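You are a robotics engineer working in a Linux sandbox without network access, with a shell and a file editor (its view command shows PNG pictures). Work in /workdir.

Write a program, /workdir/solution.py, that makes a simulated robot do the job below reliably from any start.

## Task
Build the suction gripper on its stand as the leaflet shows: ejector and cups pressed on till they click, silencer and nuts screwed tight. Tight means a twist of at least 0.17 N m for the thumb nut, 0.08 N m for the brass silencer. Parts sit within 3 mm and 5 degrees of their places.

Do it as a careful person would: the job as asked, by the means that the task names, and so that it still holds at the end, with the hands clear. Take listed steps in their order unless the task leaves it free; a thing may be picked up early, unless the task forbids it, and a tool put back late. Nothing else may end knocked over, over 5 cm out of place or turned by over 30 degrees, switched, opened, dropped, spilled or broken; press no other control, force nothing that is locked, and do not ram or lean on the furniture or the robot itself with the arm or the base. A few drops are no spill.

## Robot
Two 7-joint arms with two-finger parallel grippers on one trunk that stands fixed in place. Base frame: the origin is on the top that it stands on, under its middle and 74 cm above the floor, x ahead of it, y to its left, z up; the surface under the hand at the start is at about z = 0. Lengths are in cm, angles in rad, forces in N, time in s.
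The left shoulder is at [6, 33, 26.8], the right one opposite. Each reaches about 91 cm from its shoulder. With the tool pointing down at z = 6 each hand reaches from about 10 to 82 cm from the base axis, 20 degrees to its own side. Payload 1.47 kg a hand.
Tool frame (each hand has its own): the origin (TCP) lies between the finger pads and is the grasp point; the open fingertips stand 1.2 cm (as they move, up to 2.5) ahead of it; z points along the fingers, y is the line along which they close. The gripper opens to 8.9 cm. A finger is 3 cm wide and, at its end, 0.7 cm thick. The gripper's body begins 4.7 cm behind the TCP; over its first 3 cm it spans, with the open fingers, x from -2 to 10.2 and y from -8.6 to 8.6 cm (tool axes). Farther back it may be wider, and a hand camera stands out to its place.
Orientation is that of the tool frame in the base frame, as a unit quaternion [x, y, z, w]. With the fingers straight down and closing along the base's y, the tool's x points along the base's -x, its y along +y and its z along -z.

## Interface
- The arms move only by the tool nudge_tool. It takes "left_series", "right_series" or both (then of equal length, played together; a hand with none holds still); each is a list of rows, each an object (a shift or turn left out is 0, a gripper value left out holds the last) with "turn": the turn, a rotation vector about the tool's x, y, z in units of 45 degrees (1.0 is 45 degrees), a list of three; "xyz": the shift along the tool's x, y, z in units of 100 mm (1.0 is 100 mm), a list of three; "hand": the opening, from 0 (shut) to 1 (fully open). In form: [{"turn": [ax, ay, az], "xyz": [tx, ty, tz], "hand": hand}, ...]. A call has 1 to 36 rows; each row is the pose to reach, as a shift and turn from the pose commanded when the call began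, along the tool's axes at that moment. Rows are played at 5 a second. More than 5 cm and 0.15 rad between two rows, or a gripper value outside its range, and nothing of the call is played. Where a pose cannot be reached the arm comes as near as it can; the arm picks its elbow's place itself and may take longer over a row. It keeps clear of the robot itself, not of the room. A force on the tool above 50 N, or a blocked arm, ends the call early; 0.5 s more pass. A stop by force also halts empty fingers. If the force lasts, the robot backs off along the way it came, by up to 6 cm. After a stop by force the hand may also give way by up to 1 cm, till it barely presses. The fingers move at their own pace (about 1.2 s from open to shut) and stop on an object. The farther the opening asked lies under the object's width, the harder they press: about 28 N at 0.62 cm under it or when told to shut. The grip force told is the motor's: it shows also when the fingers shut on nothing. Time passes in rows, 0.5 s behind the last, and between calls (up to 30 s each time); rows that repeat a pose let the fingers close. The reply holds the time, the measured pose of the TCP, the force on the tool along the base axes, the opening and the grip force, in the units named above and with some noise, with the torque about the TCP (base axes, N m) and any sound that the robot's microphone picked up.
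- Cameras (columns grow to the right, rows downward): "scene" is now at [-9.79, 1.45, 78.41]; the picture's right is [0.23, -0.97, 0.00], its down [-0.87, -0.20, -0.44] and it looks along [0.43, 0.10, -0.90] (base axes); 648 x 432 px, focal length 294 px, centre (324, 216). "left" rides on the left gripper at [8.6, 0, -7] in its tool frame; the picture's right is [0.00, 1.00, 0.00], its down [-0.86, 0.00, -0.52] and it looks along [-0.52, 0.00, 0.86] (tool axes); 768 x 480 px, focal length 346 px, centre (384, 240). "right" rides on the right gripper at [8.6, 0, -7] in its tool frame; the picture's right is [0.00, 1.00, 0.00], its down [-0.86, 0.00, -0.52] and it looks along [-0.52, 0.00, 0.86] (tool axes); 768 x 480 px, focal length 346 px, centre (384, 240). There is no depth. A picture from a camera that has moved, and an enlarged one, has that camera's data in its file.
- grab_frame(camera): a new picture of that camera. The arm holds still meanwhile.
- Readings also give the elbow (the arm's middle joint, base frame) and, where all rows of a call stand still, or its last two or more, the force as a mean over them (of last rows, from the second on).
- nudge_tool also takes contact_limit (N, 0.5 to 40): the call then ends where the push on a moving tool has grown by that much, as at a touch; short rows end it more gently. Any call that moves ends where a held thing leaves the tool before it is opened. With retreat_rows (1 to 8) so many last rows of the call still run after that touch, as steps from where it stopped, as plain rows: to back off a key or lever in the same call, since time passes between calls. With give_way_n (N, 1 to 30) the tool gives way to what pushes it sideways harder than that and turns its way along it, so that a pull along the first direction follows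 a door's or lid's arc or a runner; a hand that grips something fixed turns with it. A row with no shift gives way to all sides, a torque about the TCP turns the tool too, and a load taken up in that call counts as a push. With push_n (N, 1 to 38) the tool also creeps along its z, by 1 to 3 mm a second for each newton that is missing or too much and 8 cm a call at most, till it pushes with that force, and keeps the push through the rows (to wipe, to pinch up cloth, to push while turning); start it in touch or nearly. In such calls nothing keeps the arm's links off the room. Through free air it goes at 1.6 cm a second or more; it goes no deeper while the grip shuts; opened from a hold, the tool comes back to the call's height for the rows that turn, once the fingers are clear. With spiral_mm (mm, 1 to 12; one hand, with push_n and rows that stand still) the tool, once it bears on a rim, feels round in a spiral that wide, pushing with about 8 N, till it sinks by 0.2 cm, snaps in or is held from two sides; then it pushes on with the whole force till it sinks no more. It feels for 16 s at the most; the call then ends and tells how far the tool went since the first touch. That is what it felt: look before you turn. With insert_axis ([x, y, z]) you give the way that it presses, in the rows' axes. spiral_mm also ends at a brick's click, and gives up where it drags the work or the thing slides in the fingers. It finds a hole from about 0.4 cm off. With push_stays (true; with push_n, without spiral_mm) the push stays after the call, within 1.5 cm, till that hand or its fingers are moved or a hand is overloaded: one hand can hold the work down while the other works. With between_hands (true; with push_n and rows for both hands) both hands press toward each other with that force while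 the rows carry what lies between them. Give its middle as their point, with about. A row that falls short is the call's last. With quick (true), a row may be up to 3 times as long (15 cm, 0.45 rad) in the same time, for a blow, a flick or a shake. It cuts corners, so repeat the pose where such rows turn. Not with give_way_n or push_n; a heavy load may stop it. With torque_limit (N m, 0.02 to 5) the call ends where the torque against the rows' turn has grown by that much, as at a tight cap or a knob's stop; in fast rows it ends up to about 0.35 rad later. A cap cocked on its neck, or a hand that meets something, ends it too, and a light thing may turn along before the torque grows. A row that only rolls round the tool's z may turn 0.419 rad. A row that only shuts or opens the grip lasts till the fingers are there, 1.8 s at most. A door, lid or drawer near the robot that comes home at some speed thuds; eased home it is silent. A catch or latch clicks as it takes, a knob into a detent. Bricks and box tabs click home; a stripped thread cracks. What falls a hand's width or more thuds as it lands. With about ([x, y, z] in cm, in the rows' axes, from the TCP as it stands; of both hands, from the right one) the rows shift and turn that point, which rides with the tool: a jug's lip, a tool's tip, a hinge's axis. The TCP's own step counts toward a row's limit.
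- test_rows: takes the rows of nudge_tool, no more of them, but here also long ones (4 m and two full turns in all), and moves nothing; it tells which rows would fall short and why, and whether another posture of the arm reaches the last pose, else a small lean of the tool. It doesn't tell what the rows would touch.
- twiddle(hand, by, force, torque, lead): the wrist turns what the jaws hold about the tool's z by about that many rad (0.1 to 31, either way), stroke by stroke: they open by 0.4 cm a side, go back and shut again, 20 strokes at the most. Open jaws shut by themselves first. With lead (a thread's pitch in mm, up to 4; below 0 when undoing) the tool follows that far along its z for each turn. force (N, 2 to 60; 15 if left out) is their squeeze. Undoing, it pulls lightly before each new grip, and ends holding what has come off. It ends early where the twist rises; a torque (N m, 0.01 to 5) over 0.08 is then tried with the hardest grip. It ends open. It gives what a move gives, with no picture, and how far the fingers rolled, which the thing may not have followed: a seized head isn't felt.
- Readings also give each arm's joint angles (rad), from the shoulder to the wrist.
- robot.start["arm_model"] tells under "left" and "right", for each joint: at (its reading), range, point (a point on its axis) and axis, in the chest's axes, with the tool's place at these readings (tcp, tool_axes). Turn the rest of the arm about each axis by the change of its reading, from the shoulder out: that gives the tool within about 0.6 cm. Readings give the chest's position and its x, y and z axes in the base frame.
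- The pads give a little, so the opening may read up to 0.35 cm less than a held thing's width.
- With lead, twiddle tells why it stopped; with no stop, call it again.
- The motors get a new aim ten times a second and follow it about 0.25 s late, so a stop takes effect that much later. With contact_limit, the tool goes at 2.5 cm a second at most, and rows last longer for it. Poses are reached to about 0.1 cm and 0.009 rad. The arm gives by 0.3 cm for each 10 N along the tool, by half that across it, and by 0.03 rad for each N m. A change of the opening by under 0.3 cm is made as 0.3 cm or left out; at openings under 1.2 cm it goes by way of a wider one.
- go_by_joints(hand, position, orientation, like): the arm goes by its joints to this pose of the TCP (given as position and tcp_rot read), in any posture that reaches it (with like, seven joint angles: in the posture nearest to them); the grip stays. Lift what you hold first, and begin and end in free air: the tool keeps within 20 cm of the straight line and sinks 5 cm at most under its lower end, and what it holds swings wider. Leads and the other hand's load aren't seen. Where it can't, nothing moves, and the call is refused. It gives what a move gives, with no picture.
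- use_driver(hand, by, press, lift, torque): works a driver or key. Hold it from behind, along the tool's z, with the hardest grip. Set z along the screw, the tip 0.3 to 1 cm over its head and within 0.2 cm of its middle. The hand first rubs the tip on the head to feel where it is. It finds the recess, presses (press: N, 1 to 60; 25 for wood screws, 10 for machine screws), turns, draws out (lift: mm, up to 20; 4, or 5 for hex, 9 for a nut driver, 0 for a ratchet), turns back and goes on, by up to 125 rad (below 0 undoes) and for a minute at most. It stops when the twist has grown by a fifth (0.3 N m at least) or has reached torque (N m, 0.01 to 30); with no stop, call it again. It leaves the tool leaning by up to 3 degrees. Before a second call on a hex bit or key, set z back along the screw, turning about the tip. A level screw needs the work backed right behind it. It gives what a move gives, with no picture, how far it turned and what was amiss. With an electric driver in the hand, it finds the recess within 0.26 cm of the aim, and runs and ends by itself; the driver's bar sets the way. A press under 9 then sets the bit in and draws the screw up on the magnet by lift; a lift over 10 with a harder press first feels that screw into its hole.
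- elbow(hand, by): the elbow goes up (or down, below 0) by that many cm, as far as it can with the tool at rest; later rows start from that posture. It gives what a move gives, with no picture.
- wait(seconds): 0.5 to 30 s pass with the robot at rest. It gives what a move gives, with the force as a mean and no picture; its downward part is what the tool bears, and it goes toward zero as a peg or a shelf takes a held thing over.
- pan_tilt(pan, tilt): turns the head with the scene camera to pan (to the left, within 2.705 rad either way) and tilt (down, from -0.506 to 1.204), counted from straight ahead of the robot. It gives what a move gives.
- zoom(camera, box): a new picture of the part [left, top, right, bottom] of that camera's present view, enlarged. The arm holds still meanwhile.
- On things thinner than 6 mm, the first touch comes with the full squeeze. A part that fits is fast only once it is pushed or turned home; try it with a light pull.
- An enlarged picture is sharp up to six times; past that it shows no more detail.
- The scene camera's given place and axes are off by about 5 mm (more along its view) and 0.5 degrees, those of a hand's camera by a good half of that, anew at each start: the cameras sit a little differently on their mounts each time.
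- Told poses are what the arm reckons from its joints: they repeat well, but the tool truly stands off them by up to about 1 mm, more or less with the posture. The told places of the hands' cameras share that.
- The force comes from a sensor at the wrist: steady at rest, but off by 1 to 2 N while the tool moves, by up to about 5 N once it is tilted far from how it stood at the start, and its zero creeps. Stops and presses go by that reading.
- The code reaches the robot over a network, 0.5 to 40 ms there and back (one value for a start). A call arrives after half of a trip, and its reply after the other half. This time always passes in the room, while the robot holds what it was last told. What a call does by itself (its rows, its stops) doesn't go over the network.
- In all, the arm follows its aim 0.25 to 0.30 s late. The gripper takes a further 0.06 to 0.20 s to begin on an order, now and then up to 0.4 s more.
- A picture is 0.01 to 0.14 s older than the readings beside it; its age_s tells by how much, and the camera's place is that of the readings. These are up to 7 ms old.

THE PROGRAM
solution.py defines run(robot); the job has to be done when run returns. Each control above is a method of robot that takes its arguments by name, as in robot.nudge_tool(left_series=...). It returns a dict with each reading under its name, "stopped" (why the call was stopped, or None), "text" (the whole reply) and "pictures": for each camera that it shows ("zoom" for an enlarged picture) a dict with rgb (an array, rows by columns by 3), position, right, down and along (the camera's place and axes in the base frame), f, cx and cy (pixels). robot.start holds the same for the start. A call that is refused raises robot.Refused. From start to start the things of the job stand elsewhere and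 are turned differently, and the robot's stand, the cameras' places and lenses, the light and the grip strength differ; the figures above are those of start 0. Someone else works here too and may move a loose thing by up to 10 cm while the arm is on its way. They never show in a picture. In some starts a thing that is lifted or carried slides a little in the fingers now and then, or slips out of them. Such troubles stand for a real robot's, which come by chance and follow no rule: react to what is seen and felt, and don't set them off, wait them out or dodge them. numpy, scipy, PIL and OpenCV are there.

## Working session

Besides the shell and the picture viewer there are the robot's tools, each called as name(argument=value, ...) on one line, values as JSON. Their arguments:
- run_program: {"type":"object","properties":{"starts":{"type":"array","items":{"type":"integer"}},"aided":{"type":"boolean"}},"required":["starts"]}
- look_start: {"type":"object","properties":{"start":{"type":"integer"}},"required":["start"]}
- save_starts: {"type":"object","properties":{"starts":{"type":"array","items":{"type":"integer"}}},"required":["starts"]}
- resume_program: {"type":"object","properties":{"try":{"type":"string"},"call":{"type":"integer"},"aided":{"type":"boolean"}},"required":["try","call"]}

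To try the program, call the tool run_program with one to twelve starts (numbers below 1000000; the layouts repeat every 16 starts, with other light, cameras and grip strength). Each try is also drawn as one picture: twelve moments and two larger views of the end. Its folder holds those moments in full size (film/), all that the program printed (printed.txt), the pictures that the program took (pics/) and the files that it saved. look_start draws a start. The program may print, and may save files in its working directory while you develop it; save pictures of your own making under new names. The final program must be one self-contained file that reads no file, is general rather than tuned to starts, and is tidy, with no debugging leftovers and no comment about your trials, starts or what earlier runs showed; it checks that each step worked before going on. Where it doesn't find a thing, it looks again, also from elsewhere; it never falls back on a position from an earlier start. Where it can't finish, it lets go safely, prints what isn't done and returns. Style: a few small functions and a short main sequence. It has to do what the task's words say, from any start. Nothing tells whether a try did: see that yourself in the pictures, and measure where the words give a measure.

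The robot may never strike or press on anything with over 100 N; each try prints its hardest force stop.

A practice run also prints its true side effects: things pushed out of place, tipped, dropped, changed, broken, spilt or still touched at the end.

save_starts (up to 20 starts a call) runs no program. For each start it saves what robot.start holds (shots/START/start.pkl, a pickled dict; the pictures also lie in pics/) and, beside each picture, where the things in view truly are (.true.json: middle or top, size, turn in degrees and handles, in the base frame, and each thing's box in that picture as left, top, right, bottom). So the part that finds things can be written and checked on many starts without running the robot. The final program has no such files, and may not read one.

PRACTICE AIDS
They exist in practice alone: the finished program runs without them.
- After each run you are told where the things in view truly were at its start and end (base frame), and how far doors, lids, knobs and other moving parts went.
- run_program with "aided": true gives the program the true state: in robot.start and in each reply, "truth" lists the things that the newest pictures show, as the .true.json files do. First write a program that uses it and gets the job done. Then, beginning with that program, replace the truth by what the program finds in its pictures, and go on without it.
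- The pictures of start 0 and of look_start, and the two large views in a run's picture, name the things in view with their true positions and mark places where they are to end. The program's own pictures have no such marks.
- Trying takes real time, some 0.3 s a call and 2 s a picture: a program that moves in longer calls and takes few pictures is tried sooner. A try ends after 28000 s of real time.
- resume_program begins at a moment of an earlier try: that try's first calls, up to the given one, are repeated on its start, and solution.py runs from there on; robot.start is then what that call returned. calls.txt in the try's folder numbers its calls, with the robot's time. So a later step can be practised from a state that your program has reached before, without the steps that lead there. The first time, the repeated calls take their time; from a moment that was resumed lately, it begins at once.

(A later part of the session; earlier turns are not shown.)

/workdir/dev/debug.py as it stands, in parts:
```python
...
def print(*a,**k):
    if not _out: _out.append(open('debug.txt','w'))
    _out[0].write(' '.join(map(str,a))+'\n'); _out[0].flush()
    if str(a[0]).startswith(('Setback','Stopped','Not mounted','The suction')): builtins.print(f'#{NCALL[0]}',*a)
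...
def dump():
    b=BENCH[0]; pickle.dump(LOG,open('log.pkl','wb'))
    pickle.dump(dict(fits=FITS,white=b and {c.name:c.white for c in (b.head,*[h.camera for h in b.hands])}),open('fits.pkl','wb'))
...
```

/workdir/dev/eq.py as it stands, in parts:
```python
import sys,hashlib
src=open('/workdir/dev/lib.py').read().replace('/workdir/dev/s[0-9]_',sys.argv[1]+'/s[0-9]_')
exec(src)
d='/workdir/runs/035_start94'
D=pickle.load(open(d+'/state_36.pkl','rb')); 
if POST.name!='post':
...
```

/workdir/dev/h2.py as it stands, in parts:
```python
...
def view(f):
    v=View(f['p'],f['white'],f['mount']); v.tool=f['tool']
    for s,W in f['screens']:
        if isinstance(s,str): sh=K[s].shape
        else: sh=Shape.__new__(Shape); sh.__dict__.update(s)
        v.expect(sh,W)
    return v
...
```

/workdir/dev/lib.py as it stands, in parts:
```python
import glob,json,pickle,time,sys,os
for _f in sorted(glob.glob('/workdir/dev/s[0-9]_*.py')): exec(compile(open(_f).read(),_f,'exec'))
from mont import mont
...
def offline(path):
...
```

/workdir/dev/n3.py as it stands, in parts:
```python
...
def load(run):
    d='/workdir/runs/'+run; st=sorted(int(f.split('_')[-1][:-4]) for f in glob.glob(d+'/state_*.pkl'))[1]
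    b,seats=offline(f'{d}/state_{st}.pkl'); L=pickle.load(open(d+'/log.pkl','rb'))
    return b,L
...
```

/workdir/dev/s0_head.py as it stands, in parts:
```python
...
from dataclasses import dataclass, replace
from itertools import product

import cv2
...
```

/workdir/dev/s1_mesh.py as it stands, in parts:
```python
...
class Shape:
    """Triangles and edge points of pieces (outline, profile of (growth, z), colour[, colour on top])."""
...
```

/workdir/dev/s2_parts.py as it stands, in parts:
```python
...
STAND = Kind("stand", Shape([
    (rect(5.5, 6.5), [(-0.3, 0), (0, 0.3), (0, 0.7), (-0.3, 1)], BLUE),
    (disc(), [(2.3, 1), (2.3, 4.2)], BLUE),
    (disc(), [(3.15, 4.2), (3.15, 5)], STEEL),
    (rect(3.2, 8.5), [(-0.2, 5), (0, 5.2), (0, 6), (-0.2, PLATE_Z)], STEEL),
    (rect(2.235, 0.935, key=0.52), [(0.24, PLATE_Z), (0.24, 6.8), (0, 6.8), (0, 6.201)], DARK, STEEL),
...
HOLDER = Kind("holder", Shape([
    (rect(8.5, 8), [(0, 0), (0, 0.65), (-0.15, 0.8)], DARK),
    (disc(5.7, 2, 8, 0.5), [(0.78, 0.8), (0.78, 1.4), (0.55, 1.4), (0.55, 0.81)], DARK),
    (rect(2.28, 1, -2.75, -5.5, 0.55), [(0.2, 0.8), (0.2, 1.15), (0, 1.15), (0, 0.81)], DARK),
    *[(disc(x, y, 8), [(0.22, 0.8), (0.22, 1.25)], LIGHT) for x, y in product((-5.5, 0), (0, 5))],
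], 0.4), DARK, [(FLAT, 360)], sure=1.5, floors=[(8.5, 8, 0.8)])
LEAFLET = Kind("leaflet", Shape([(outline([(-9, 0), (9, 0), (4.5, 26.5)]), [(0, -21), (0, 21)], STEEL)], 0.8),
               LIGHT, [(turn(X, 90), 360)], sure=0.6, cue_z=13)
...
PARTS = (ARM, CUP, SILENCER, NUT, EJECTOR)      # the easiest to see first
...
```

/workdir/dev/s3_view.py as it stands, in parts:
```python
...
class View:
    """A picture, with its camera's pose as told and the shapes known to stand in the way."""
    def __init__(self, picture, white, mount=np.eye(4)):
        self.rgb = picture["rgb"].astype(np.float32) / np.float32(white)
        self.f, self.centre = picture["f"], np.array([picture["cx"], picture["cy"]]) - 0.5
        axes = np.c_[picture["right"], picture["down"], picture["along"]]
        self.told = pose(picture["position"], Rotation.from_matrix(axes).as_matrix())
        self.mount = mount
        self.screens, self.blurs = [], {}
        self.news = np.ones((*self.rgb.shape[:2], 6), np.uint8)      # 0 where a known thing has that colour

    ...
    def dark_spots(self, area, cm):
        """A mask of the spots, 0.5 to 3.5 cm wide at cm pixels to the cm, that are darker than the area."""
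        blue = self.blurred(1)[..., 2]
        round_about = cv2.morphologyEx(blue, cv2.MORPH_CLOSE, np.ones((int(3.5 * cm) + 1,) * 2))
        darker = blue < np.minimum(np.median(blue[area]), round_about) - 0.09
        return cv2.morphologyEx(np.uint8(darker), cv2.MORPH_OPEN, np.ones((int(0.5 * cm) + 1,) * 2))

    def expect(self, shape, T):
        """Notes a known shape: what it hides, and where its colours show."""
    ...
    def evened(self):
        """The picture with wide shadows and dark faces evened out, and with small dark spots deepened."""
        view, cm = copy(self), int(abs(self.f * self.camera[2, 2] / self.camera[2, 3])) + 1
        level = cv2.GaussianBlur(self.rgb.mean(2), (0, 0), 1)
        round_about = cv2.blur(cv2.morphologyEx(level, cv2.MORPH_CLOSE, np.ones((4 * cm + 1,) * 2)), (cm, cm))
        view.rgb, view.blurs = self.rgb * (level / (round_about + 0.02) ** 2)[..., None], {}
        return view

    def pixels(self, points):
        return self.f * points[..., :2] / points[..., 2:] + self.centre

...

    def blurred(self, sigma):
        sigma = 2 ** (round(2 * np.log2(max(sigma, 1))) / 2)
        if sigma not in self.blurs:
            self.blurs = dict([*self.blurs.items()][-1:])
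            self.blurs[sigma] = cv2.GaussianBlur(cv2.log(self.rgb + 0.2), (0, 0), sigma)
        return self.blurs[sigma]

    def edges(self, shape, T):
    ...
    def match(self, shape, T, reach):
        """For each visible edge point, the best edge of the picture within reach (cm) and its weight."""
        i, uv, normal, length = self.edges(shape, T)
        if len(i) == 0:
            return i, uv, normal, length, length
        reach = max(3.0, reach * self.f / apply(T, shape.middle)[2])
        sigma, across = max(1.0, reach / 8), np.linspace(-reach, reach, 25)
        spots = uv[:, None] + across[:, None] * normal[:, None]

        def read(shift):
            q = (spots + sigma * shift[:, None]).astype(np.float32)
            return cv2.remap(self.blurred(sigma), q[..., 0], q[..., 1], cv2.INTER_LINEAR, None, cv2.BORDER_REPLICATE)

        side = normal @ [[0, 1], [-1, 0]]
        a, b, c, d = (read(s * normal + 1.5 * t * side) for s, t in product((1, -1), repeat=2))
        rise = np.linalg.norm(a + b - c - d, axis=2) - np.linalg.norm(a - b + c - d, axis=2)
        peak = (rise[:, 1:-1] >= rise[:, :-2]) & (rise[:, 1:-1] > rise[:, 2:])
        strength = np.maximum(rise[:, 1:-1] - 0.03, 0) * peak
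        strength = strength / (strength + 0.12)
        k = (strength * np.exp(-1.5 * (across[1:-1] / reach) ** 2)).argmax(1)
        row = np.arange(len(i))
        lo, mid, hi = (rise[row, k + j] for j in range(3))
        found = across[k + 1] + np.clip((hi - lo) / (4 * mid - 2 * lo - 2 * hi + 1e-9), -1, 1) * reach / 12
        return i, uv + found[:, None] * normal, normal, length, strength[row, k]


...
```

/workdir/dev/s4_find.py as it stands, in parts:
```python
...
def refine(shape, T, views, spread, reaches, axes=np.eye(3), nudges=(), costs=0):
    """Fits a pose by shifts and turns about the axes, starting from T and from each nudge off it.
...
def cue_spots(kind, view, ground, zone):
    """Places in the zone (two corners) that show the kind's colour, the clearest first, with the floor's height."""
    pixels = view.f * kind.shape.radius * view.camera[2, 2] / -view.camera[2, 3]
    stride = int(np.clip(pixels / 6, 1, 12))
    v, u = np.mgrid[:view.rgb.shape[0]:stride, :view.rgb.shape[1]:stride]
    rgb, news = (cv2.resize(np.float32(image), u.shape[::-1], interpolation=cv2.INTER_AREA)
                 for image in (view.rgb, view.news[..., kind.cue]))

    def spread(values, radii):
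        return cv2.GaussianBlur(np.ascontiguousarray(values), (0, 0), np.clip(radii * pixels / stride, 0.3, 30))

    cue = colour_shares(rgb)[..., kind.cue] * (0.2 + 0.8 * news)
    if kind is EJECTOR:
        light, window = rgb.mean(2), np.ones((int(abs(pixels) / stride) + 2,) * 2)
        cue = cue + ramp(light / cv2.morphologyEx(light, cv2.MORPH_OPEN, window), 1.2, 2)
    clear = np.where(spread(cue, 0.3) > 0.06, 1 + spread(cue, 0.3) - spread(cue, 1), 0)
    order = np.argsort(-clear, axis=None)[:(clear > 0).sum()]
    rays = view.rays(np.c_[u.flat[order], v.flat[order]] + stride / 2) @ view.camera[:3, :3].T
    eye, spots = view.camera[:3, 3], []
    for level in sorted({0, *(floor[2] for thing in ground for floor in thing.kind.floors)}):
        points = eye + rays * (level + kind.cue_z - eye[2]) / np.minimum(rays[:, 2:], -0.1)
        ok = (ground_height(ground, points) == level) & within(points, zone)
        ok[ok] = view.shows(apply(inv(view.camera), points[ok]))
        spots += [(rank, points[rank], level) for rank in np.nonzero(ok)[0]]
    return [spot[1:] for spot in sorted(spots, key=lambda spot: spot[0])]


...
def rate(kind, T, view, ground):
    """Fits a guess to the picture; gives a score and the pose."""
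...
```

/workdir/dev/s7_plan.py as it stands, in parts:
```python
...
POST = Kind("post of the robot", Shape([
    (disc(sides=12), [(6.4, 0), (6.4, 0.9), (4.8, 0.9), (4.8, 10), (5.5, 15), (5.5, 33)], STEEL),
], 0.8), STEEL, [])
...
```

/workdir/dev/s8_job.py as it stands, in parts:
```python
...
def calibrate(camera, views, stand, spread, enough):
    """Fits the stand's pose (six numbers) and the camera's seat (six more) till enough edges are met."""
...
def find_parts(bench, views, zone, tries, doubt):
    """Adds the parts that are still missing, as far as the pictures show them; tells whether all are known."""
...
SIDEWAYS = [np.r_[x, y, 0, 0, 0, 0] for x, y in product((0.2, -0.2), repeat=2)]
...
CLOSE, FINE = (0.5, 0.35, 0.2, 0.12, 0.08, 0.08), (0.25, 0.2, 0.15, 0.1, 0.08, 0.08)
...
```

```bash
cd /workdir; awk '/===== mount thumb/{n++} n==1' runs/041_start114/debug.txt | cut -c1-250 | head -190
```

```text
===== mount thumb nut cpu 179s
   #133 414s nudge l  p[29.97, 3.58, 17.96] F[0.0, -0.2, -0.2] gap 2.83/0.1  
   #134 418s go_by l  p[36.02, 46.06, 59.96] F[0.5, 0.4, 0.0] gap 2.83/0.1  
   #135 423s go_by r  p[12.48, 11.98, 17.95] F[0.2, -0.1, -0.1] gap 2.44/0.0  
   #136 427s nudge r {'contact_limit': 8} p[12.34, 12.02, 10.28] F[0.2, 0.0, 0.1] gap 5.45/0.0  
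find: thumb nut 9.6 [12.4 12.   0.8] t0 (1.6s)
look_at: True [12.39 11.96  0.  ] yaw 3.2 tilt 0.3 pic 32 (1.7s)
   #138 430s nudge r  p[12.41, 11.98, 8.25] F[-0.2, 0.3, -0.2] gap 3.96/0.1  
   #139 433s nudge r {'contact_limit': 5} p[12.44, 11.98, 3.17] F[-0.1, -0.3, -0.2] gap 3.96/0.2  
   #140 435s nudge r  p[12.44, 11.99, 3.18] F[0.0, -0.3, 0.1] gap 2.39/27.7  
   #141 438s nudge r  p[12.43, 11.97, 18.76] F[0.0, 0.3, -0.5] gap 2.39/28.2  
   #142 440s go_by r  p[30.04, 16.43, 18.68] F[0.0, -0.1, 0.2] gap 2.39/28.0  
   #143 444s nudge r {'contact_limit': 8} p[30.2, 16.53, 13.36] F[0.1, -0.2, -0.4] gap 2.39/28.1  
check_hold: thumb nut [-0.04  0.06  0.07] [-0.  -0.3  0. ] share 0.64 score 7.5 pic 33 (3.7s)
seat_as_seen: [-0.08 -0.46 -0.  ] [0.  0.  0.3] share 0.46 score 0.5 pic 33 (0.5s)
   #145 450s nudge r  p[30.02, 15.96, 12.17] F[-0.1, -0.3, -0.2] gap 2.39/27.8  
   #146 452s nudge r {'contact_limit': 4} p[30.06, 16.0, 11.88] F[0.0, -0.5, 0.9] gap 2.39/27.7 stopped in row 6 (right hand): TOUCH 
   #147 462s nudge r {'push_n': 8, 'spiral_mm': 4} p[30.06, 16.45, 11.41] F[-0.3, 0.4, 0.5] gap 2.39/28.4 stopped in row 3 (right hand): it sank and bears again, or is held from two sides the right tool went since the first touch: [-0.03, 0.4, -0.49]
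check_hold: thumb nut [ 0.01 -0.   -0.01] [0.1 0.3 0. ] share 0.62 score 7.7 pic 34 (4.1s)
lower: False off [0.02 0.51 0.58] (4.2s)
   #149 468s nudge r  p[30.07, 16.49, 18.72] F[-0.1, -0.1, -0.3] gap 2.39/27.9  
   #150 469s go_by r  p[30.2, 16.39, 18.7] F[-0.2, -0.1, -0.3] gap 2.39/27.6  
   #151 472s nudge r {'contact_limit': 8} p[30.15, 16.44, 13.45] F[0.0, -0.3, -0.2] gap 2.39/28.0  
check_hold: thumb nut [-0.17 -0.    0.25] [ 0.  -0.9 -0. ] share 0.64 score 7.9 pic 35 (3.4s)
seat_as_seen: [-0.03 -0.44 -0.  ] [0.  0.  0.3] share 0.44 score 0.4 pic 35 (0.5s)
   #153 478s nudge r  p[29.88, 15.88, 12.43] F[-0.2, 0.0, 0.1] gap 2.39/27.6  
   #154 479s nudge r  p[30.01, 15.87, 12.39] F[0.1, -0.1, 0.0] gap 2.39/27.7  
   #155 480s nudge r {'contact_limit': 4} p[30.01, 15.89, 12.14] F[-0.1, 0.2, 0.5] gap 2.39/28.4 stopped in row 4 (right hand): TOUCH 
   #156 491s nudge r {'push_n': 8, 'spiral_mm': 4} p[30.0, 16.41, 11.62] F[-0.3, 0.2, 0.9] gap 2.39/27.5 stopped in row 3 (right hand): it sank and bears again, or is held from two sides the right tool went since the first touch: [-0.03, 0.46, -0.49]
check_hold: thumb nut [ 0.01 -0.   -0.02] [ 0.1 -0.9 -0. ] share 0.62 score 7.8 pic 36 (4.0s)
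lower: False off [-0.02  0.5   0.56] (4.1s)
Setback: the thumb nut does not go onto its seat.
   #158 497s nudge r  p[29.94, 16.38, 19.03] F[0.5, -0.2, -0.3] gap 2.39/27.7  
   #159 504s go_by r  p[39.05, -9.07, 19.07] F[0.1, 0.0, -0.1] gap 2.39/27.8  
   #160 510s nudge r {'contact_limit': 8} p[39.05, -9.1, 6.44] F[-0.3, 0.0, 0.2] gap 2.39/27.9  
   #161 514s nudge r {'contact_limit': 3} p[39.04, -9.1, 3.62] F[-0.6, 0.0, 0.5] gap 2.39/28.1 stopped in row 16 (right hand): TOUCH 
   #162 515s nudge r  p[39.04, -9.1, 3.62] F[-0.4, 0.0, 0.0] gap 3.61/0.1  
   #163 518s nudge r  p[39.06, -9.07, 18.01] F[0.0, -0.1, -0.1] gap 3.61/0.0  
   #164 522s go_by r  p[36.05, -45.78, 60.08] F[0.4, 1.9, 0.0] gap 3.61/0.1  
find: holder 5.8 [ 20.8 -12.6   0.7] t0 (3.7s)
find: suction cup 7.5 [ 11.9 -16.2   1.9] t0; 6.1 [18.2  9.4  1.1] t0; 5.7 [38.1  0.6  1.1] t0; 5.6 [43.9 15.7  1.1] t0; 1.6 [53.3  2.6  1. ] t70 (12.7s)
find: thumb nut 9.9 [17.3 22.6  0.7] t1; 9.5 [39.  -8.9  0.7] t0; 4.3 [57.5 31.5  1.2] t90 (13.8s)
   REFUSED go_by_joints right [17.14 23.05 17.95] [ 1.41  0.37 -0.04  1.7   0.01  1.06  2.68] it found no way there; nothing moved
   #171 557s go_by r  p[32.02, -14.98, 40.06] F[-0.1, 0.2, -0.1] gap 3.61/0.0  
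   REFUSED go_by_joints right [17.14 23.05 17.95] [ 1.41  0.37 -0.04  1.7   0.01  1.06  2.68] it found no way there; nothing moved
   #172 563s go_by r  p[25.0, -34.96, 29.99] F[-0.6, 0.4, 0.4] gap 3.61/0.1  
   REFUSED go_by_joints right [17.14 23.05 17.95] [ 1.41  0.37 -0.04  1.7   0.01  1.06  2.68] it found no way there; nothing moved
   REFUSED go_by_joints right [17.14 23.05 17.95] [ 1.41  0.37 -0.04  1.7   0.01  1.06  2.68] it found no way there; nothing moved
   #173 570s go_by r  p[32.03, -14.94, 39.99] F[0.2, 0.1, -0.4] gap 3.61/0.0  
   REFUSED go_by_joints right [17.14 23.05 17.95] [ 1.41  0.37 -0.04  1.7   0.01  1.06  2.68] it found no way there; nothing moved
   #174 577s go_by r  p[25.02, -34.99, 29.98] F[-0.2, 0.2, 0.1] gap 3.61/0.1  
   REFUSED go_by_joints right [17.14 23.05 17.95] [ 1.41  0.37 -0.04  1.7   0.01  1.06  2.68] it found no way there; nothing moved
Setback: the right arm has no free way.
   #175 580s go_by r  p[35.96, -46.06, 60.03] F[-0.1, -0.1, -0.2] gap 3.61/0.0  
find: holder 6.0 [ 20.8 -12.6   0.7] t0 (3.2s)
find: suction cup 7.4 [ 11.9 -16.2   1.9] t0; 6.2 [18.2  9.4  1.1] t0; 5.6 [43.9 15.7  1.1] t0; 5.6 [38.1  0.6  1.1] t0; 1.5 [53.2  2.6  1. ] t70 (11.9s)
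find: thumb nut 9.9 [17.5 22.4  0.7] t0; 9.6 [39.5 -9.   0.7] t0; 4.8 [57.5 31.5  1.2] t90 (12.9s)
   #182 613s go_by r  p[39.49, -8.96, 17.93] F[0.0, 0.4, -0.1] gap 3.61/0.0  
   #183 617s nudge r {'contact_limit': 8} p[39.42, -9.02, 10.28] F[-0.1, 0.1, -0.1] gap 5.41/0.0  
find: thumb nut 10.2 [39.1 -8.9  0.8] t0 (1.4s)
look_at: True [39.14 -8.88  0.  ] yaw 4.3 tilt 0.2 pic 49 (1.5s)
   #185 620s nudge r  p[39.19, -8.9, 8.2] F[-0.4, -0.3, 0.4] gap 4.0/0.0  
   #186 623s nudge r {'contact_limit': 5} p[39.08, -8.87, 3.19] F[-0.3, 0.0, -0.3] gap 4.0/0.0  
   #187 624s nudge r  p[39.05, -8.88, 3.33] F[-0.2, 0.2, 0.6] gap 2.32/28.4  
   #188 628s nudge r  p[39.17, -8.9, 18.74] F[-0.2, -0.1, -0.4] gap 2.32/28.1  
   #189 630s go_by r  p[30.05, 16.28, 18.81] F[-0.3, 0.1, -0.1] gap 2.32/27.3  
   #190 634s nudge r {'contact_limit': 8} p[29.92, 16.53, 13.57] F[0.1, 0.2, -0.2] gap 2.32/27.9  
check_hold: thumb nut [0.02 0.1  0.03] [ 0.  -0.1 -0. ] share 0.65 score 7.4 pic 50 (3.1s)
seat_as_seen: [-0.03 -0.46 -0.  ] [ 0.  -0.   0.3] share 0.44 score 0.4 pic 50 (0.4s)
   #192 639s nudge r  p[29.97, 15.89, 12.27] F[-0.4, 0.1, -0.5] gap 2.32/28.2  
   #193 640s nudge r {'contact_limit': 4} p[30.0, 15.92, 12.03] F[-0.1, 0.1, 0.3] gap 2.32/27.6 stopped in row 4 (right hand): TOUCH 
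   #194 647s nudge r {'push_n': 8, 'spiral_mm': 4} p[29.95, 16.39, 11.48] F[0.3, 0.2, 0.3] gap 2.23/27.6 stopped in row 3 (right hand): it sank and bears again, or is held from two sides the right tool went since the first touch: [-0.06, 0.41, -0.54]
check_hold: thumb nut [-0.03 -0.   -0.03] [-0.2 -0.2 -0. ] share 0.61 score 7.0 pic 51 (3.8s)
lower: False off [-0.02  0.51  0.56] (3.9s)
   #196 653s nudge r  p[29.94, 16.45, 18.82] F[-0.3, 0.0, -0.5] gap 2.21/28.4  
   #197 654s go_by r  p[30.07, 16.35, 18.8] F[-0.1, 0.1, -0.4] gap 2.21/27.9  
   #198 657s nudge r {'contact_limit': 8} p[30.01, 16.34, 13.57] F[0.0, -0.1, -0.2] gap 2.21/28.2  
check_hold: thumb nut [-0.12  0.   -0.07] [ 0.1  0.6 -0. ] share 0.47 score 5.2 pic 52 (3.0s)
seat_as_seen: [-0.04 -0.41 -0.  ] [ 0.  -0.   0.3] share 0.45 score 0.4 pic 52 (0.4s)
   #200 662s nudge r  p[29.86, 15.83, 12.14] F[0.0, 0.1, -0.2] gap 2.21/28.0  
   #201 664s nudge r {'contact_limit': 4} p[29.9, 15.89, 11.81] F[0.0, 0.1, 0.4] gap 2.21/27.8 stopped in row 7 (right hand): TOUCH 
   #202 675s nudge r {'push_n': 8, 'spiral_mm': 4} p[29.93, 16.36, 11.3] F[0.3, 0.7, 0.1] gap 2.21/28.4 stopped in row 3 (right hand): it sank and bears again, or is held from two sides the right tool went since the first touch: [0.05, 0.48, -0.49]
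check_hold: thumb nut [ 0.06 -0.   -0.1 ] [ 0.1 -0.7 -0. ] share 0.57 score 6.5 pic 53 (4.0s)
lower: False off [-0.01  0.48  0.55] (4.0s)
Setback: the thumb nut does not go onto its seat.
   #204 681s nudge r  p[29.94, 16.38, 18.69] F[0.1, 0.2, -0.1] gap 2.21/28.5  
   #205 683s go_by r  p[38.86, -9.0, 18.67] F[-0.4, 0.2, -0.5] gap 2.21/27.8  
   #206 690s nudge r {'contact_limit': 8} p[38.9, -9.17, 6.17] F[-0.2, 0.5, -0.4] gap 2.21/28.3  
   #207 694s nudge r {'contact_limit': 3} p[38.88, -9.08, 3.13] F[-0.2, -0.2, 0.2] gap 2.21/28.0 stopped in row 18 (right hand): TOUCH 
   #208 696s nudge r  p[38.88, -9.08, 3.13] F[-0.1, 0.0, -0.3] gap 3.56/0.1  
   #209 698s nudge r  p[38.82, -9.05, 17.94] F[-0.1, 0.4, -0.4] gap 3.56/0.1  
   #210 703s go_by r  p[36.04, -46.0, 60.03] F[-0.1, 0.1, -0.2] gap 3.56/0.0  
find: holder 5.8 [ 20.8 -12.6   0.7] t0 (3.4s)
find: suction cup 7.4 [ 11.9 -16.2   1.9] t0; 6.1 [18.2  9.4  1.1] t0; 5.8 [38.1  0.6  1.1] t0; 5.5 [43.9 15.7  1.1] t0; 1.4 [53.2  2.5  1. ] t70 (13.0s)
find: thumb nut 9.9 [17.5 22.4  0.7] t0; 9.5 [38.9 -9.1  0.7] t0; 5.1 [57.5 31.5  1.2] t90 (14.9s)
   #217 738s go_by r  p[39.04, -9.06, 17.93] F[0.1, 0.2, -0.8] gap 3.56/0.0  
   #218 742s nudge r {'contact_limit': 8} p[38.98, -9.07, 10.21] F[0.3, 0.1, -0.4] gap 5.45/0.0  
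find: thumb nut 9.9 [39.  -9.   0.8] t0 (1.2s)
look_at: True [39.04 -9.02  0.  ] yaw -4.3 tilt 0.4 pic 60 (1.3s)
   #220 744s nudge r  p[39.09, -9.0, 8.34] F[0.0, 0.2, -0.2] gap 3.96/0.1  
   #221 747s nudge r {'contact_limit': 5} p[39.1, -9.04, 3.23] F[0.0, -0.2, -0.3] gap 3.96/0.1  
   #222 749s nudge r  p[39.1, -9.04, 3.23] F[0.1, -0.2, -0.2] gap 2.28/28.2  
   #223 752s nudge r  p[39.13, -9.06, 18.7] F[-0.2, 0.4, -0.7] gap 2.28/28.0  
   #224 754s go_by r  p[30.08, 16.55, 18.7] F[-0.1, -0.2, -0.7] gap 2.28/27.7  
   #225 757s nudge r {'contact_limit': 8} p[30.11, 16.4, 13.48] F[-0.4, 0.6, -0.5] gap 2.28/27.6  
check_hold: thumb nut [-0.03  0.09  0.01] [-0.2 -0.2 -0. ] share 0.63 score 6.8 pic 61 (3.8s)
seat_as_seen: [-0.06  0.01 -0.  ] [-0.  -0.   0.1] share 0.35 score 0.3 pic 61 (0.6s)
   #227 763s nudge r  p[30.06, 16.45, 12.08] F[-0.1, -0.2, -0.5] gap 2.28/28.1  
   #228 764s nudge r  p[30.05, 16.47, 12.19] F[-0.3, 0.2, -0.8] gap 2.28/28.0  
   #229 766s nudge r  p[30.07, 16.46, 12.1] F[-0.2, 0.4, -0.4] gap 2.28/27.8  
   #230 768s nudge r {'contact_limit': 4} p[30.0, 16.44, 11.44] F[-1.2, 1.2, -0.4] gap 2.23/28.2 stopped in row 8 (right hand): TOUCH 
lower: True off [-0.06  0.01  0.61] (0.0s)
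   #231 831s twidd r {'by': 31, 'torque': 0.25, 'lead': 1.0} p[30.03, 16.49, 11.0] F[0.2, 0.7, -0.5] gap 3.45/0.0  fingers rolled: 21.118 | strokes: 7
   #232 891s twidd r {'by': 31, 'torque': 0.25, 'lead': 1.0} p[30.0, 16.41, 10.66] F[-0.1, 0.3, -0.6] gap 3.45/0.1  fingers rolled: 15.882 | strokes: 6
   #233 914s twidd r {'by': 31, 'torque': 0.25, 'lead': 1.0} p[29.96, 16.4, 10.58] F[-0.2, 0.7, -0.7] gap 3.45/0.1 the twist at the wrist rose to the torque asked for fingers rolled: 1.484 | strokes: 3
   #234 916s nudge r  p[29.96, 16.38, 15.64] F[-0.4, 0.5, -0.4] gap 3.45/0.0  
look_on_seat: [ 0.02 -0.07 -0.02] [ 0.1 -0.2  0.1] share 0.60 score 8.4 pic 62 (0.2s)
```

View /workdir/pics/m.png

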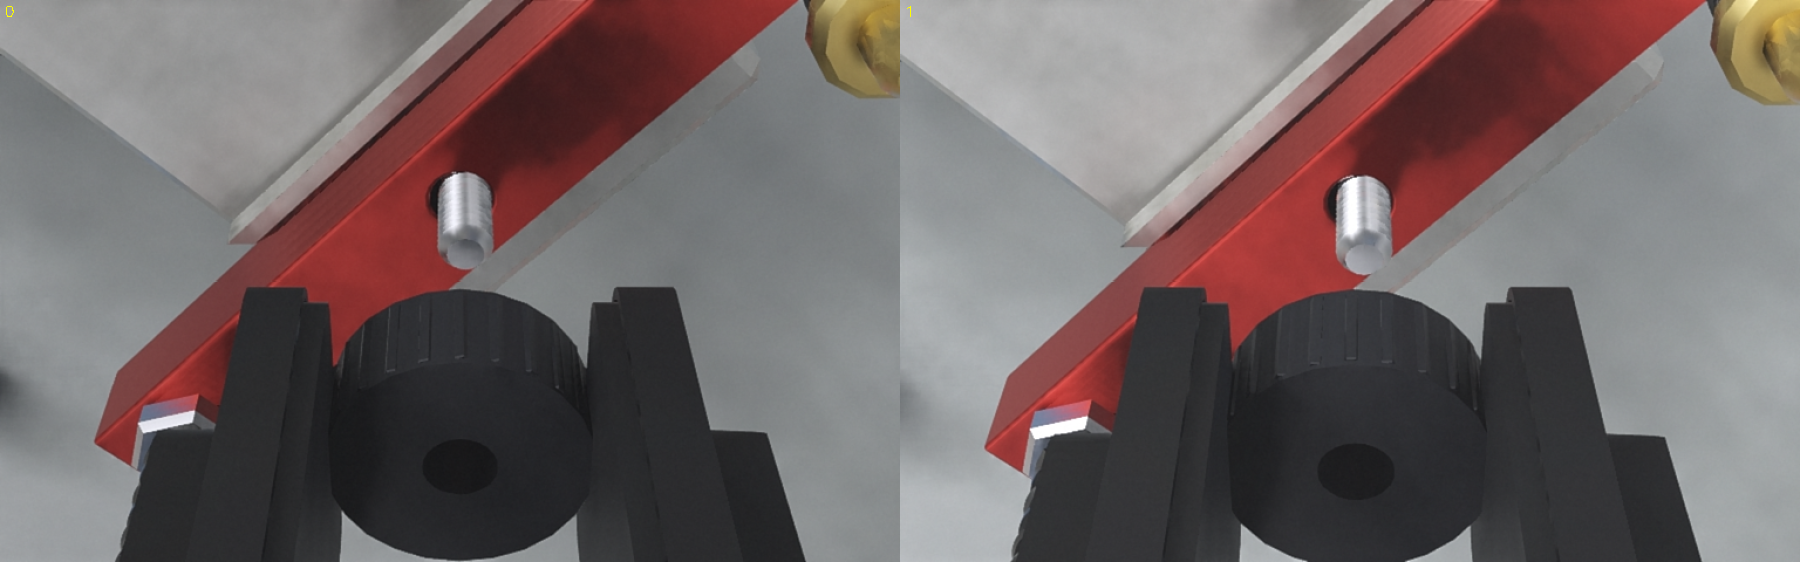

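```bash
cd /workdir/dev; python3 - <<'E'
def sub(f,a,b):
    s=open(f).read(); assert s.count(a)==1,(f,a); open(f,'w').write(s.replace(a,b))
sub('s0_head.py','from itertools import product\n','from functools import lru_cache\nfrom itertools import product\n')
sub('s3_view.py','self.screens, self.blurs = [], {}','self.screens = []')
sub('s3_view.py','blue = self.blurred(1)[..., 2]','blue = self.blurred(0)[..., 2]')
sub('s3_view.py','view.rgb, view.blurs = self.rgb * (level / (round_about + 0.02) ** 2)[..., None], {}','view.rgb = self.rgb * (level / (round_about + 0.02) ** 2)[..., None]')
sub('s3_view.py','''    def blurred(self, sigma):
        sigma = 2 ** (round(2 * np.log2(max(sigma, 1))) / 2)
        if sigma not in self.blurs:
            self.blurs = dict([*self.blurs.items()][-1:])
            self.blurs[sigma] = cv2.GaussianBlur(cv2.log(self.rgb + 0.2), (0, 0), sigma)
        return self.blurs[sigma]
''','''    @lru_cache(maxsize=5)
    def blurred(self, octaves):
        """The logarithm of the picture, blurred over 2 ** octaves pixels."""
        return cv2.GaussianBlur(cv2.log(self.rgb + 0.2), (0, 0), 2 ** octaves)
''')
sub('s3_view.py','''        spots = uv[:, None] + across[:, None] * normal[:, None]
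''','''        spots, image = uv[:, None] + across[:, None] * normal[:, None], self.blurred(round(2 * np.log2(sigma)) / 2)
''')
sub('s3_view.py','cv2.remap(self.blurred(sigma), q','cv2.remap(image, q')
E
grep -n "blurs" s[0-9]_*.py
cat > mem2.py <<'E'
# peak memory of the picture work of the first look round, with the pictures read one by one as in a run
import sys,resource
exec(open('/workdir/dev/lib.py').read().replace('/workdir/dev/s[0-9]_',sys.argv[1]+'/s[0-9]_'))
d='/workdir/runs/035_start97'; b,seats=offline(d+'/state_36.pkl')
cams={c.name:c for c in (b.head,*[h.camera for h in b.hands])}
V=[]
for i in range(14):
    p=pickle.load(open(f'/tmp/p{i}.pkl','rb')); V.append(View(p,cams[p['hand']].white,cams[p['hand']].mount))
t=time.process_time()
for h,vs in zip(b.hands,(V[6:10],V[10:14])): calibrate(h.camera,vs,b.stand,[1, 1, 0.003, 3e-4, 3e-4, 0.05] + [0.3] * 3 + [0.006] * 3, 0.45)
rate(LEAFLET,b.leaflet.T,V[0],[]); calibrate(b.head, V[1:4], b.stand, [1e-4] * 6 + [0.1, 0.1, 0.3, 0.01, 0.01, 0.003], 0.2)
b.things=[t for t in b.things if t.kind not in PARTS]
find_parts(b,V[1:6],[(1,-52,0),(63,58,5)],3,2)
print(sys.argv[1],'peak',resource.getrusage(0).ru_maxrss//1024,'MB','%.0fs'%(time.process_time()-t),np.sum([p.middle for p in b.parts],0),len(b.parts))
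E
python3 -c "
import pickle
for i,p in enumerate(pickle.load(open('/workdir/runs/035_start97/log.pkl','rb'))[:14]): pickle.dump(p,open(f'/tmp/p{i}.pkl','wb'))"
for d in /workdir/dev_bak6 /workdir/dev; do OMP_NUM_THREADS=1 timeout 200 python3 mem2.py $d & done; wait
```

```text
/workdir/dev_bak6 peak 329 MB 60s [355.88 -35.06  13.74] 10
/workdir/dev peak 275 MB 70s [355.87 -35.06  13.74] 10
```

```bash
cd /workdir; python3 - <<'E'
import glob,re,numpy as np,collections
D=collections.defaultdict(list)
for f in sorted(glob.glob('runs/0[34]*/debug.txt')):
    k=None
    for l in open(f):
        if l.startswith('===== mount'): k=l[12:].split(' cpu')[0]
        if l.startswith('seat_as_seen: ['):
            v=np.array(re.search(r'\[(.*?)\]',l).group(1).split(),float)
            D[k].append((np.linalg.norm(v[:2]),f.split('/')[1],v[:2].tolist(),float(re.search(r'share (\S+)',l).group(1))))
for k,v in D.items():
    a=np.array([x[0] for x in v]); print(k,len(a),'pct 50/90/97',np.percentile(a,[50,90,97]).round(2),'\n   ',[(x[1][4:],x[2],x[3]) for x in sorted(v)[-9:]])
E
awk '/===== mount thumb/{n++} n==2' runs/041_start114/debug.txt | cut -c1-170 | head -42
```

```text
ejector 36 pct 50/90/97 [0.08 0.16 0.19] 
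    [('start89', [-0.1, 0.06], 0.51), ('start114', [-0.04, -0.11], 0.49), ('start76', [0.01, 0.14], 0.51), ('start93', [0.01, 0.15], 0.48), ('start117', [-0.13, -0.08], 0.51), ('start77', [0.16, -0.06], 0.54), ('start84', [0.05, -0.17], 0.54), ('start74', [-0.18, 0.06], 0.54), ('start120', [-0.11, -0.21], 0.55)]
silencer 32 pct 50/90/97 [0.04 0.15 0.16] 
    [('start88', [0.07, 0.02], 0.52), ('start91', [0.07, 0.03], 0.56), ('start97', [-0.03, -0.09], 0.54), ('start81', [-0.03, 0.1], 0.56), ('start76', [-0.0, 0.13], 0.58), ('start115', [-0.05, -0.14], 0.58), ('start87', [0.03, -0.15], 0.62), ('start93', [0.03, 0.15], 0.51), ('start119', [-0.09, -0.16], 0.58)]
cup arm 67 pct 50/90/97 [0.09 0.18 0.21] 
    [('start115', [-0.05, -0.17], 0.47), ('start87', [0.1, -0.15], 0.51), ('start84', [0.03, -0.18], 0.44), ('start110', [0.09, 0.16], 0.47), ('start117', [-0.15, -0.11], 0.33), ('start119', [-0.11, -0.16], 0.43), ('start110', [0.11, 0.18], 0.42), ('start74', [-0.25, -0.0], 0.5), ('start120', [-0.17, -0.25], 0.43)]
thumb nut 65 pct 50/90/97 [0.11 0.21 0.44] 
    [('start119', [-0.1, -0.16], 0.51), ('start103', [-0.21, 0.01], 0.55), ('start110', [0.12, 0.18], 0.53), ('start110', [0.1, 0.22], 0.48), ('start74', [-0.25, -0.02], 0.53), ('start114', [-0.04, -0.41], 0.45), ('start114', [-0.03, -0.44], 0.44), ('start114', [-0.03, -0.46], 0.44), ('start114', [-0.08, -0.46], 0.46)]
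suction cup 112 pct 50/90/97 [0.09 0.19 0.26] 
    [('start81', [-0.13, 0.16], 0.48), ('start74', [-0.21, 0.04], 0.44), ('start74', [-0.21, -0.08], 0.57), ('start82', [0.14, 0.18], 0.52), ('start115', [-0.19, -0.13], 0.44), ('start120', [-0.18, -0.2], 0.53), ('start119', [-0.17, -0.21], 0.48), ('start78', [0.28, 0.01], 0.51), ('start120', [-0.14, -0.25], 0.46)]
===== mount thumb nut cpu 323s
   #236 921s nudge r  p[29.95, 16.32, 17.92] F[-0.4, 0.3, -0.3] gap 3.45/0.1  
   REFUSED go_by_joints right [17.54 22.4  17.96] [ 1.37  0.36 -0.    1.71  0.01  1.07  1.63] it found no way there; nothing moved
   #237 922s go_by r  p[29.97, 16.3, 27.94] F[0.0, 0.0, -0.6] gap 3.45/0.1  
   REFUSED go_by_joints right [17.54 22.4  27.96] [ 1.37  0.31 -0.    1.5   0.01  1.34  1.63] it found no way there; nothing moved
   #238 928s go_by r  p[32.07, -14.97, 39.99] F[-0.3, 0.3, -0.6] gap 3.45/0.1  
   REFUSED go_by_joints right [17.54 22.4  17.96] [ 1.37  0.36 -0.    1.71  0.01  1.07  1.63] it found no way there; nothing moved
   #239 929s go_by r  p[32.1, -15.03, 50.01] F[-0.5, 0.2, -0.2] gap 3.45/0.0  
   #240 930s go_by r  p[32.03, -14.94, 39.93] F[0.3, 0.1, -0.6] gap 3.45/0.0  
   REFUSED go_by_joints right [17.54 22.4  27.96] [ 1.37  0.31 -0.    1.5   0.01  1.34  1.63] it found no way there; nothing moved
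   #241 937s go_by r  p[25.02, -35.02, 30.02] F[0.0, 0.2, -0.4] gap 3.45/0.1  
   REFUSED go_by_joints right [17.54 22.4  17.96] [ 1.37  0.36 -0.    1.71  0.01  1.07  1.63] it found no way there; nothing moved
   #242 938s go_by r  p[24.99, -35.06, 40.02] F[-0.2, 0.3, -0.5] gap 3.45/0.0  
   #243 939s go_by r  p[25.04, -35.02, 30.02] F[-0.1, 0.3, -0.4] gap 3.45/0.1  
   REFUSED go_by_joints right [17.54 22.4  27.96] [ 1.37  0.31 -0.    1.5   0.01  1.34  1.63] it found no way there; nothing moved
   REFUSED go_by_joints right [17.54 22.4  17.96] [ 1.37  0.36 -0.    1.71  0.01  1.07  1.63] it found no way there; nothing moved
   #244 940s go_by r  p[25.08, -34.99, 40.02] F[-0.6, 0.2, -0.5] gap 3.45/0.0  
   REFUSED go_by_joints right [17.54 22.4  27.96] [ 1.37  0.31 -0.    1.5   0.01  1.34  1.63] it found no way there; nothing moved
   #245 947s go_by r  p[31.99, -14.99, 40.0] F[-0.3, 0.1, -0.3] gap 3.45/0.0  
   REFUSED go_by_joints right [17.54 22.4  17.96] [ 1.37  0.36 -0.    1.71  0.01  1.07  1.63] it found no way there; nothing moved
   #246 948s go_by r  p[31.99, -15.0, 39.99] F[-0.3, 0.1, -0.3] gap 3.45/0.1  
   REFUSED go_by_joints right [17.54 22.4  27.96] [ 1.37  0.31 -0.    1.5   0.01  1.34  1.63] it found no way there; nothing moved
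   #247 954s go_by r  p[25.03, -35.01, 30.0] F[-0.2, -0.1, -0.5] gap 3.45/0.1  
   REFUSED go_by_joints right [17.54 22.4  17.96] [ 1.37  0.36 -0.    1.71  0.01  1.07  1.63] it found no way there; nothing moved
   #248 956s go_by r  p[25.08, -34.95, 40.0] F[-0.5, 0.2, -0.4] gap 3.45/0.0  
   #249 957s go_by r  p[25.0, -34.95, 30.0] F[-0.3, 0.2, -0.4] gap 3.45/0.1  
   REFUSED go_by_joints right [17.54 22.4  27.96] [ 1.37  0.31 -0.    1.5   0.01  1.34  1.63] it found no way there; nothing moved
Setback: the right arm has no free way.
   #250 960s go_by r  p[36.02, -46.02, 60.01] F[0.1, 0.3, -0.5] gap 3.45/0.2  
find: holder 5.8 [ 20.8 -12.6   0.7] t0 (2.7s)
find: suction cup 7.5 [ 11.9 -16.2   1.9] t0; 6.1 [18.2  9.4  1.1] t0; 5.7 [38.1  0.6  1.1] t0; 5.6 [43.7 15.9  1.1] t0; 1.3 [53.2  2.6  1. ] t70 (12.3s)
find: thumb nut 9.9 [17.5 22.4  0.7] t0; 4.7 [57.7 31.4  1.2] t90; 3.3 [ 0.3 -4.6  1. ] t44 (10.2s)
   #257 994s go_by r  p[19.81, 22.99, 18.29] F[-0.1, 0.1, -0.3] gap 3.45/0.1  
   #258 999s nudge r {'contact_limit': 8} p[19.7, 22.97, 9.75] F[0.1, -0.2, -0.1] gap 5.36/0.1  
find: thumb nut 9.0 [17.4 22.3  0.8] t0 (1.8s)
look_at: True [17.4  22.32  0.  ] yaw 0.9 tilt 0.3 pic 69 (1.9s)
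   #260 1002s nudge r  p[19.14, 22.82, 7.81] F[0.3, 0.3, -0.1] gap 3.36/0.0  
   #261 1005s nudge r {'contact_limit': 5} p[17.91, 22.47, 3.11] F[0.8, -0.1, -0.1] gap 3.36/0.0  
   #262 1007s nudge r  p[17.92, 22.48, 3.13] F[0.7, 0.0, 0.2] gap 2.32/28.2  
   #263 1009s nudge r  p[19.72, 23.01, 9.84] F[0.5, -0.1, -0.4] gap 2.32/27.4  
   #264 1011s nudge r  p[19.71, 23.02, 19.06] F[0.4, 0.1, -0.1] gap 2.32/27.8  
   #265 1013s go_by r  p[33.44, 26.79, 19.13] F[-0.4, -0.1, -0.5] gap 2.32/28.1  
```

```bash
cd /workdir/dev; python3 - <<'E'
def sub(f,a,b):
    s=open(f).read(); assert s.count(a)==1,(f,a); open(f,'w').write(s.replace(a,b))
sub('s4_find.py','''        spots += [(rank, points[rank], level) for rank in np.nonzero(ok)[0]]
    return [spot[1:] for spot in sorted(spots, key=lambda spot: spot[0])]
''','''        spots.append(np.c_[np.nonzero(ok)[0], points[ok], np.full(ok.sum(), level)])
    spots = np.concatenate(spots)
    return ((spot[1:4], spot[4]) for spot in spots[np.argsort(spots[:, 0], kind="stable")])
''')
E
OMP_NUM_THREADS=1 timeout 200 python3 mem2.py /workdir/dev &
cat > seatfit.py <<'E'
from lib import *
K={k.name:k for k in (*PARTS,STAND,HOLDER,LEAFLET,POST)}; K['post']=POST
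def shape_of(s):
    if isinstance(s,str): return K[s].shape
    o=Shape.__new__(Shape); o.__dict__.update(s); return o
n=0
for run in sys.argv[1:]:
    d='/workdir/runs/'+run
    if not os.path.exists(d+'/fits.pkl'): continue
    F=pickle.load(open(d+'/fits.pkl','rb')); L=pickle.load(open(d+'/log.pkl','rb'))
    for f in F['fits']:
        if len(f['nudges'])!=4: continue
        p=L[f['pic']]; v=View(p,F['white'][p['hand']],f['mount'])
        for s,W in f['screens']: v.expect(shape_of(s),W)
        sh=K[f['kind']].shape; n+=1
        r=[refine(sh,f['T'],[v],f['spread'],CLOSE,nudges=SIDEWAYS,costs=(c,c,0,0,0,0)) for c in (0,0.5,1)]
        off=[(x[0]-f['T'])[:2,3] for x in r]
        if max(np.linalg.norm(o-off[0]) for o in off)>0.05: print(run,f['kind'],f['pic'],[(o.round(2).tolist(),round(x[1],2),round(x[2],2)) for o,x in zip(off,r)],flush=True)
print(n,'fits')
E
OMP_NUM_THREADS=1 timeout 560 python3 seatfit.py 041_start11{4,0,1,2,5,6,7,9} 041_start120 040_start10{3,4} > /tmp/a.txt 2>&1 &
sleep 70; OMP_NUM_THREADS=1 timeout 480 python3 seatfit.py 030_start7{4,7,8} 031_start8{2,4} 035_start9{0,1,3} > /tmp/b.txt 2>&1; wait; cat /tmp/a.txt /tmp/b.txt
```

```text
/workdir/dev peak 265 MB 68s [355.87 -35.06  13.74] 10
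041_start114 stand 33 [([-0.08, -0.46], np.float64(0.46), np.float64(0.46)), ([-0.09, 0.01], np.float64(0.34), np.float64(0.32)), ([-0.09, 0.01], np.float64(0.34), np.float64(0.32))]
041_start114 stand 35 [([-0.03, -0.44], np.float64(0.44), np.float64(0.42)), ([-0.04, 0.03], np.float64(0.37), np.float64(0.38)), ([-0.04, 0.03], np.float64(0.37), np.float64(0.38))]
041_start114 stand 50 [([-0.03, -0.46], np.float64(0.44), np.float64(0.43)), ([-0.04, 0.01], np.float64(0.35), np.float64(0.35)), ([-0.04, 0.01], np.float64(0.35), np.float64(0.35))]
041_start114 stand 52 [([-0.04, -0.41], np.float64(0.45), np.float64(0.43)), ([-0.05, 0.05], np.float64(0.35), np.float64(0.34)), ([-0.05, 0.05], np.float64(0.35), np.float64(0.34))]
116 fits
61 fits
```

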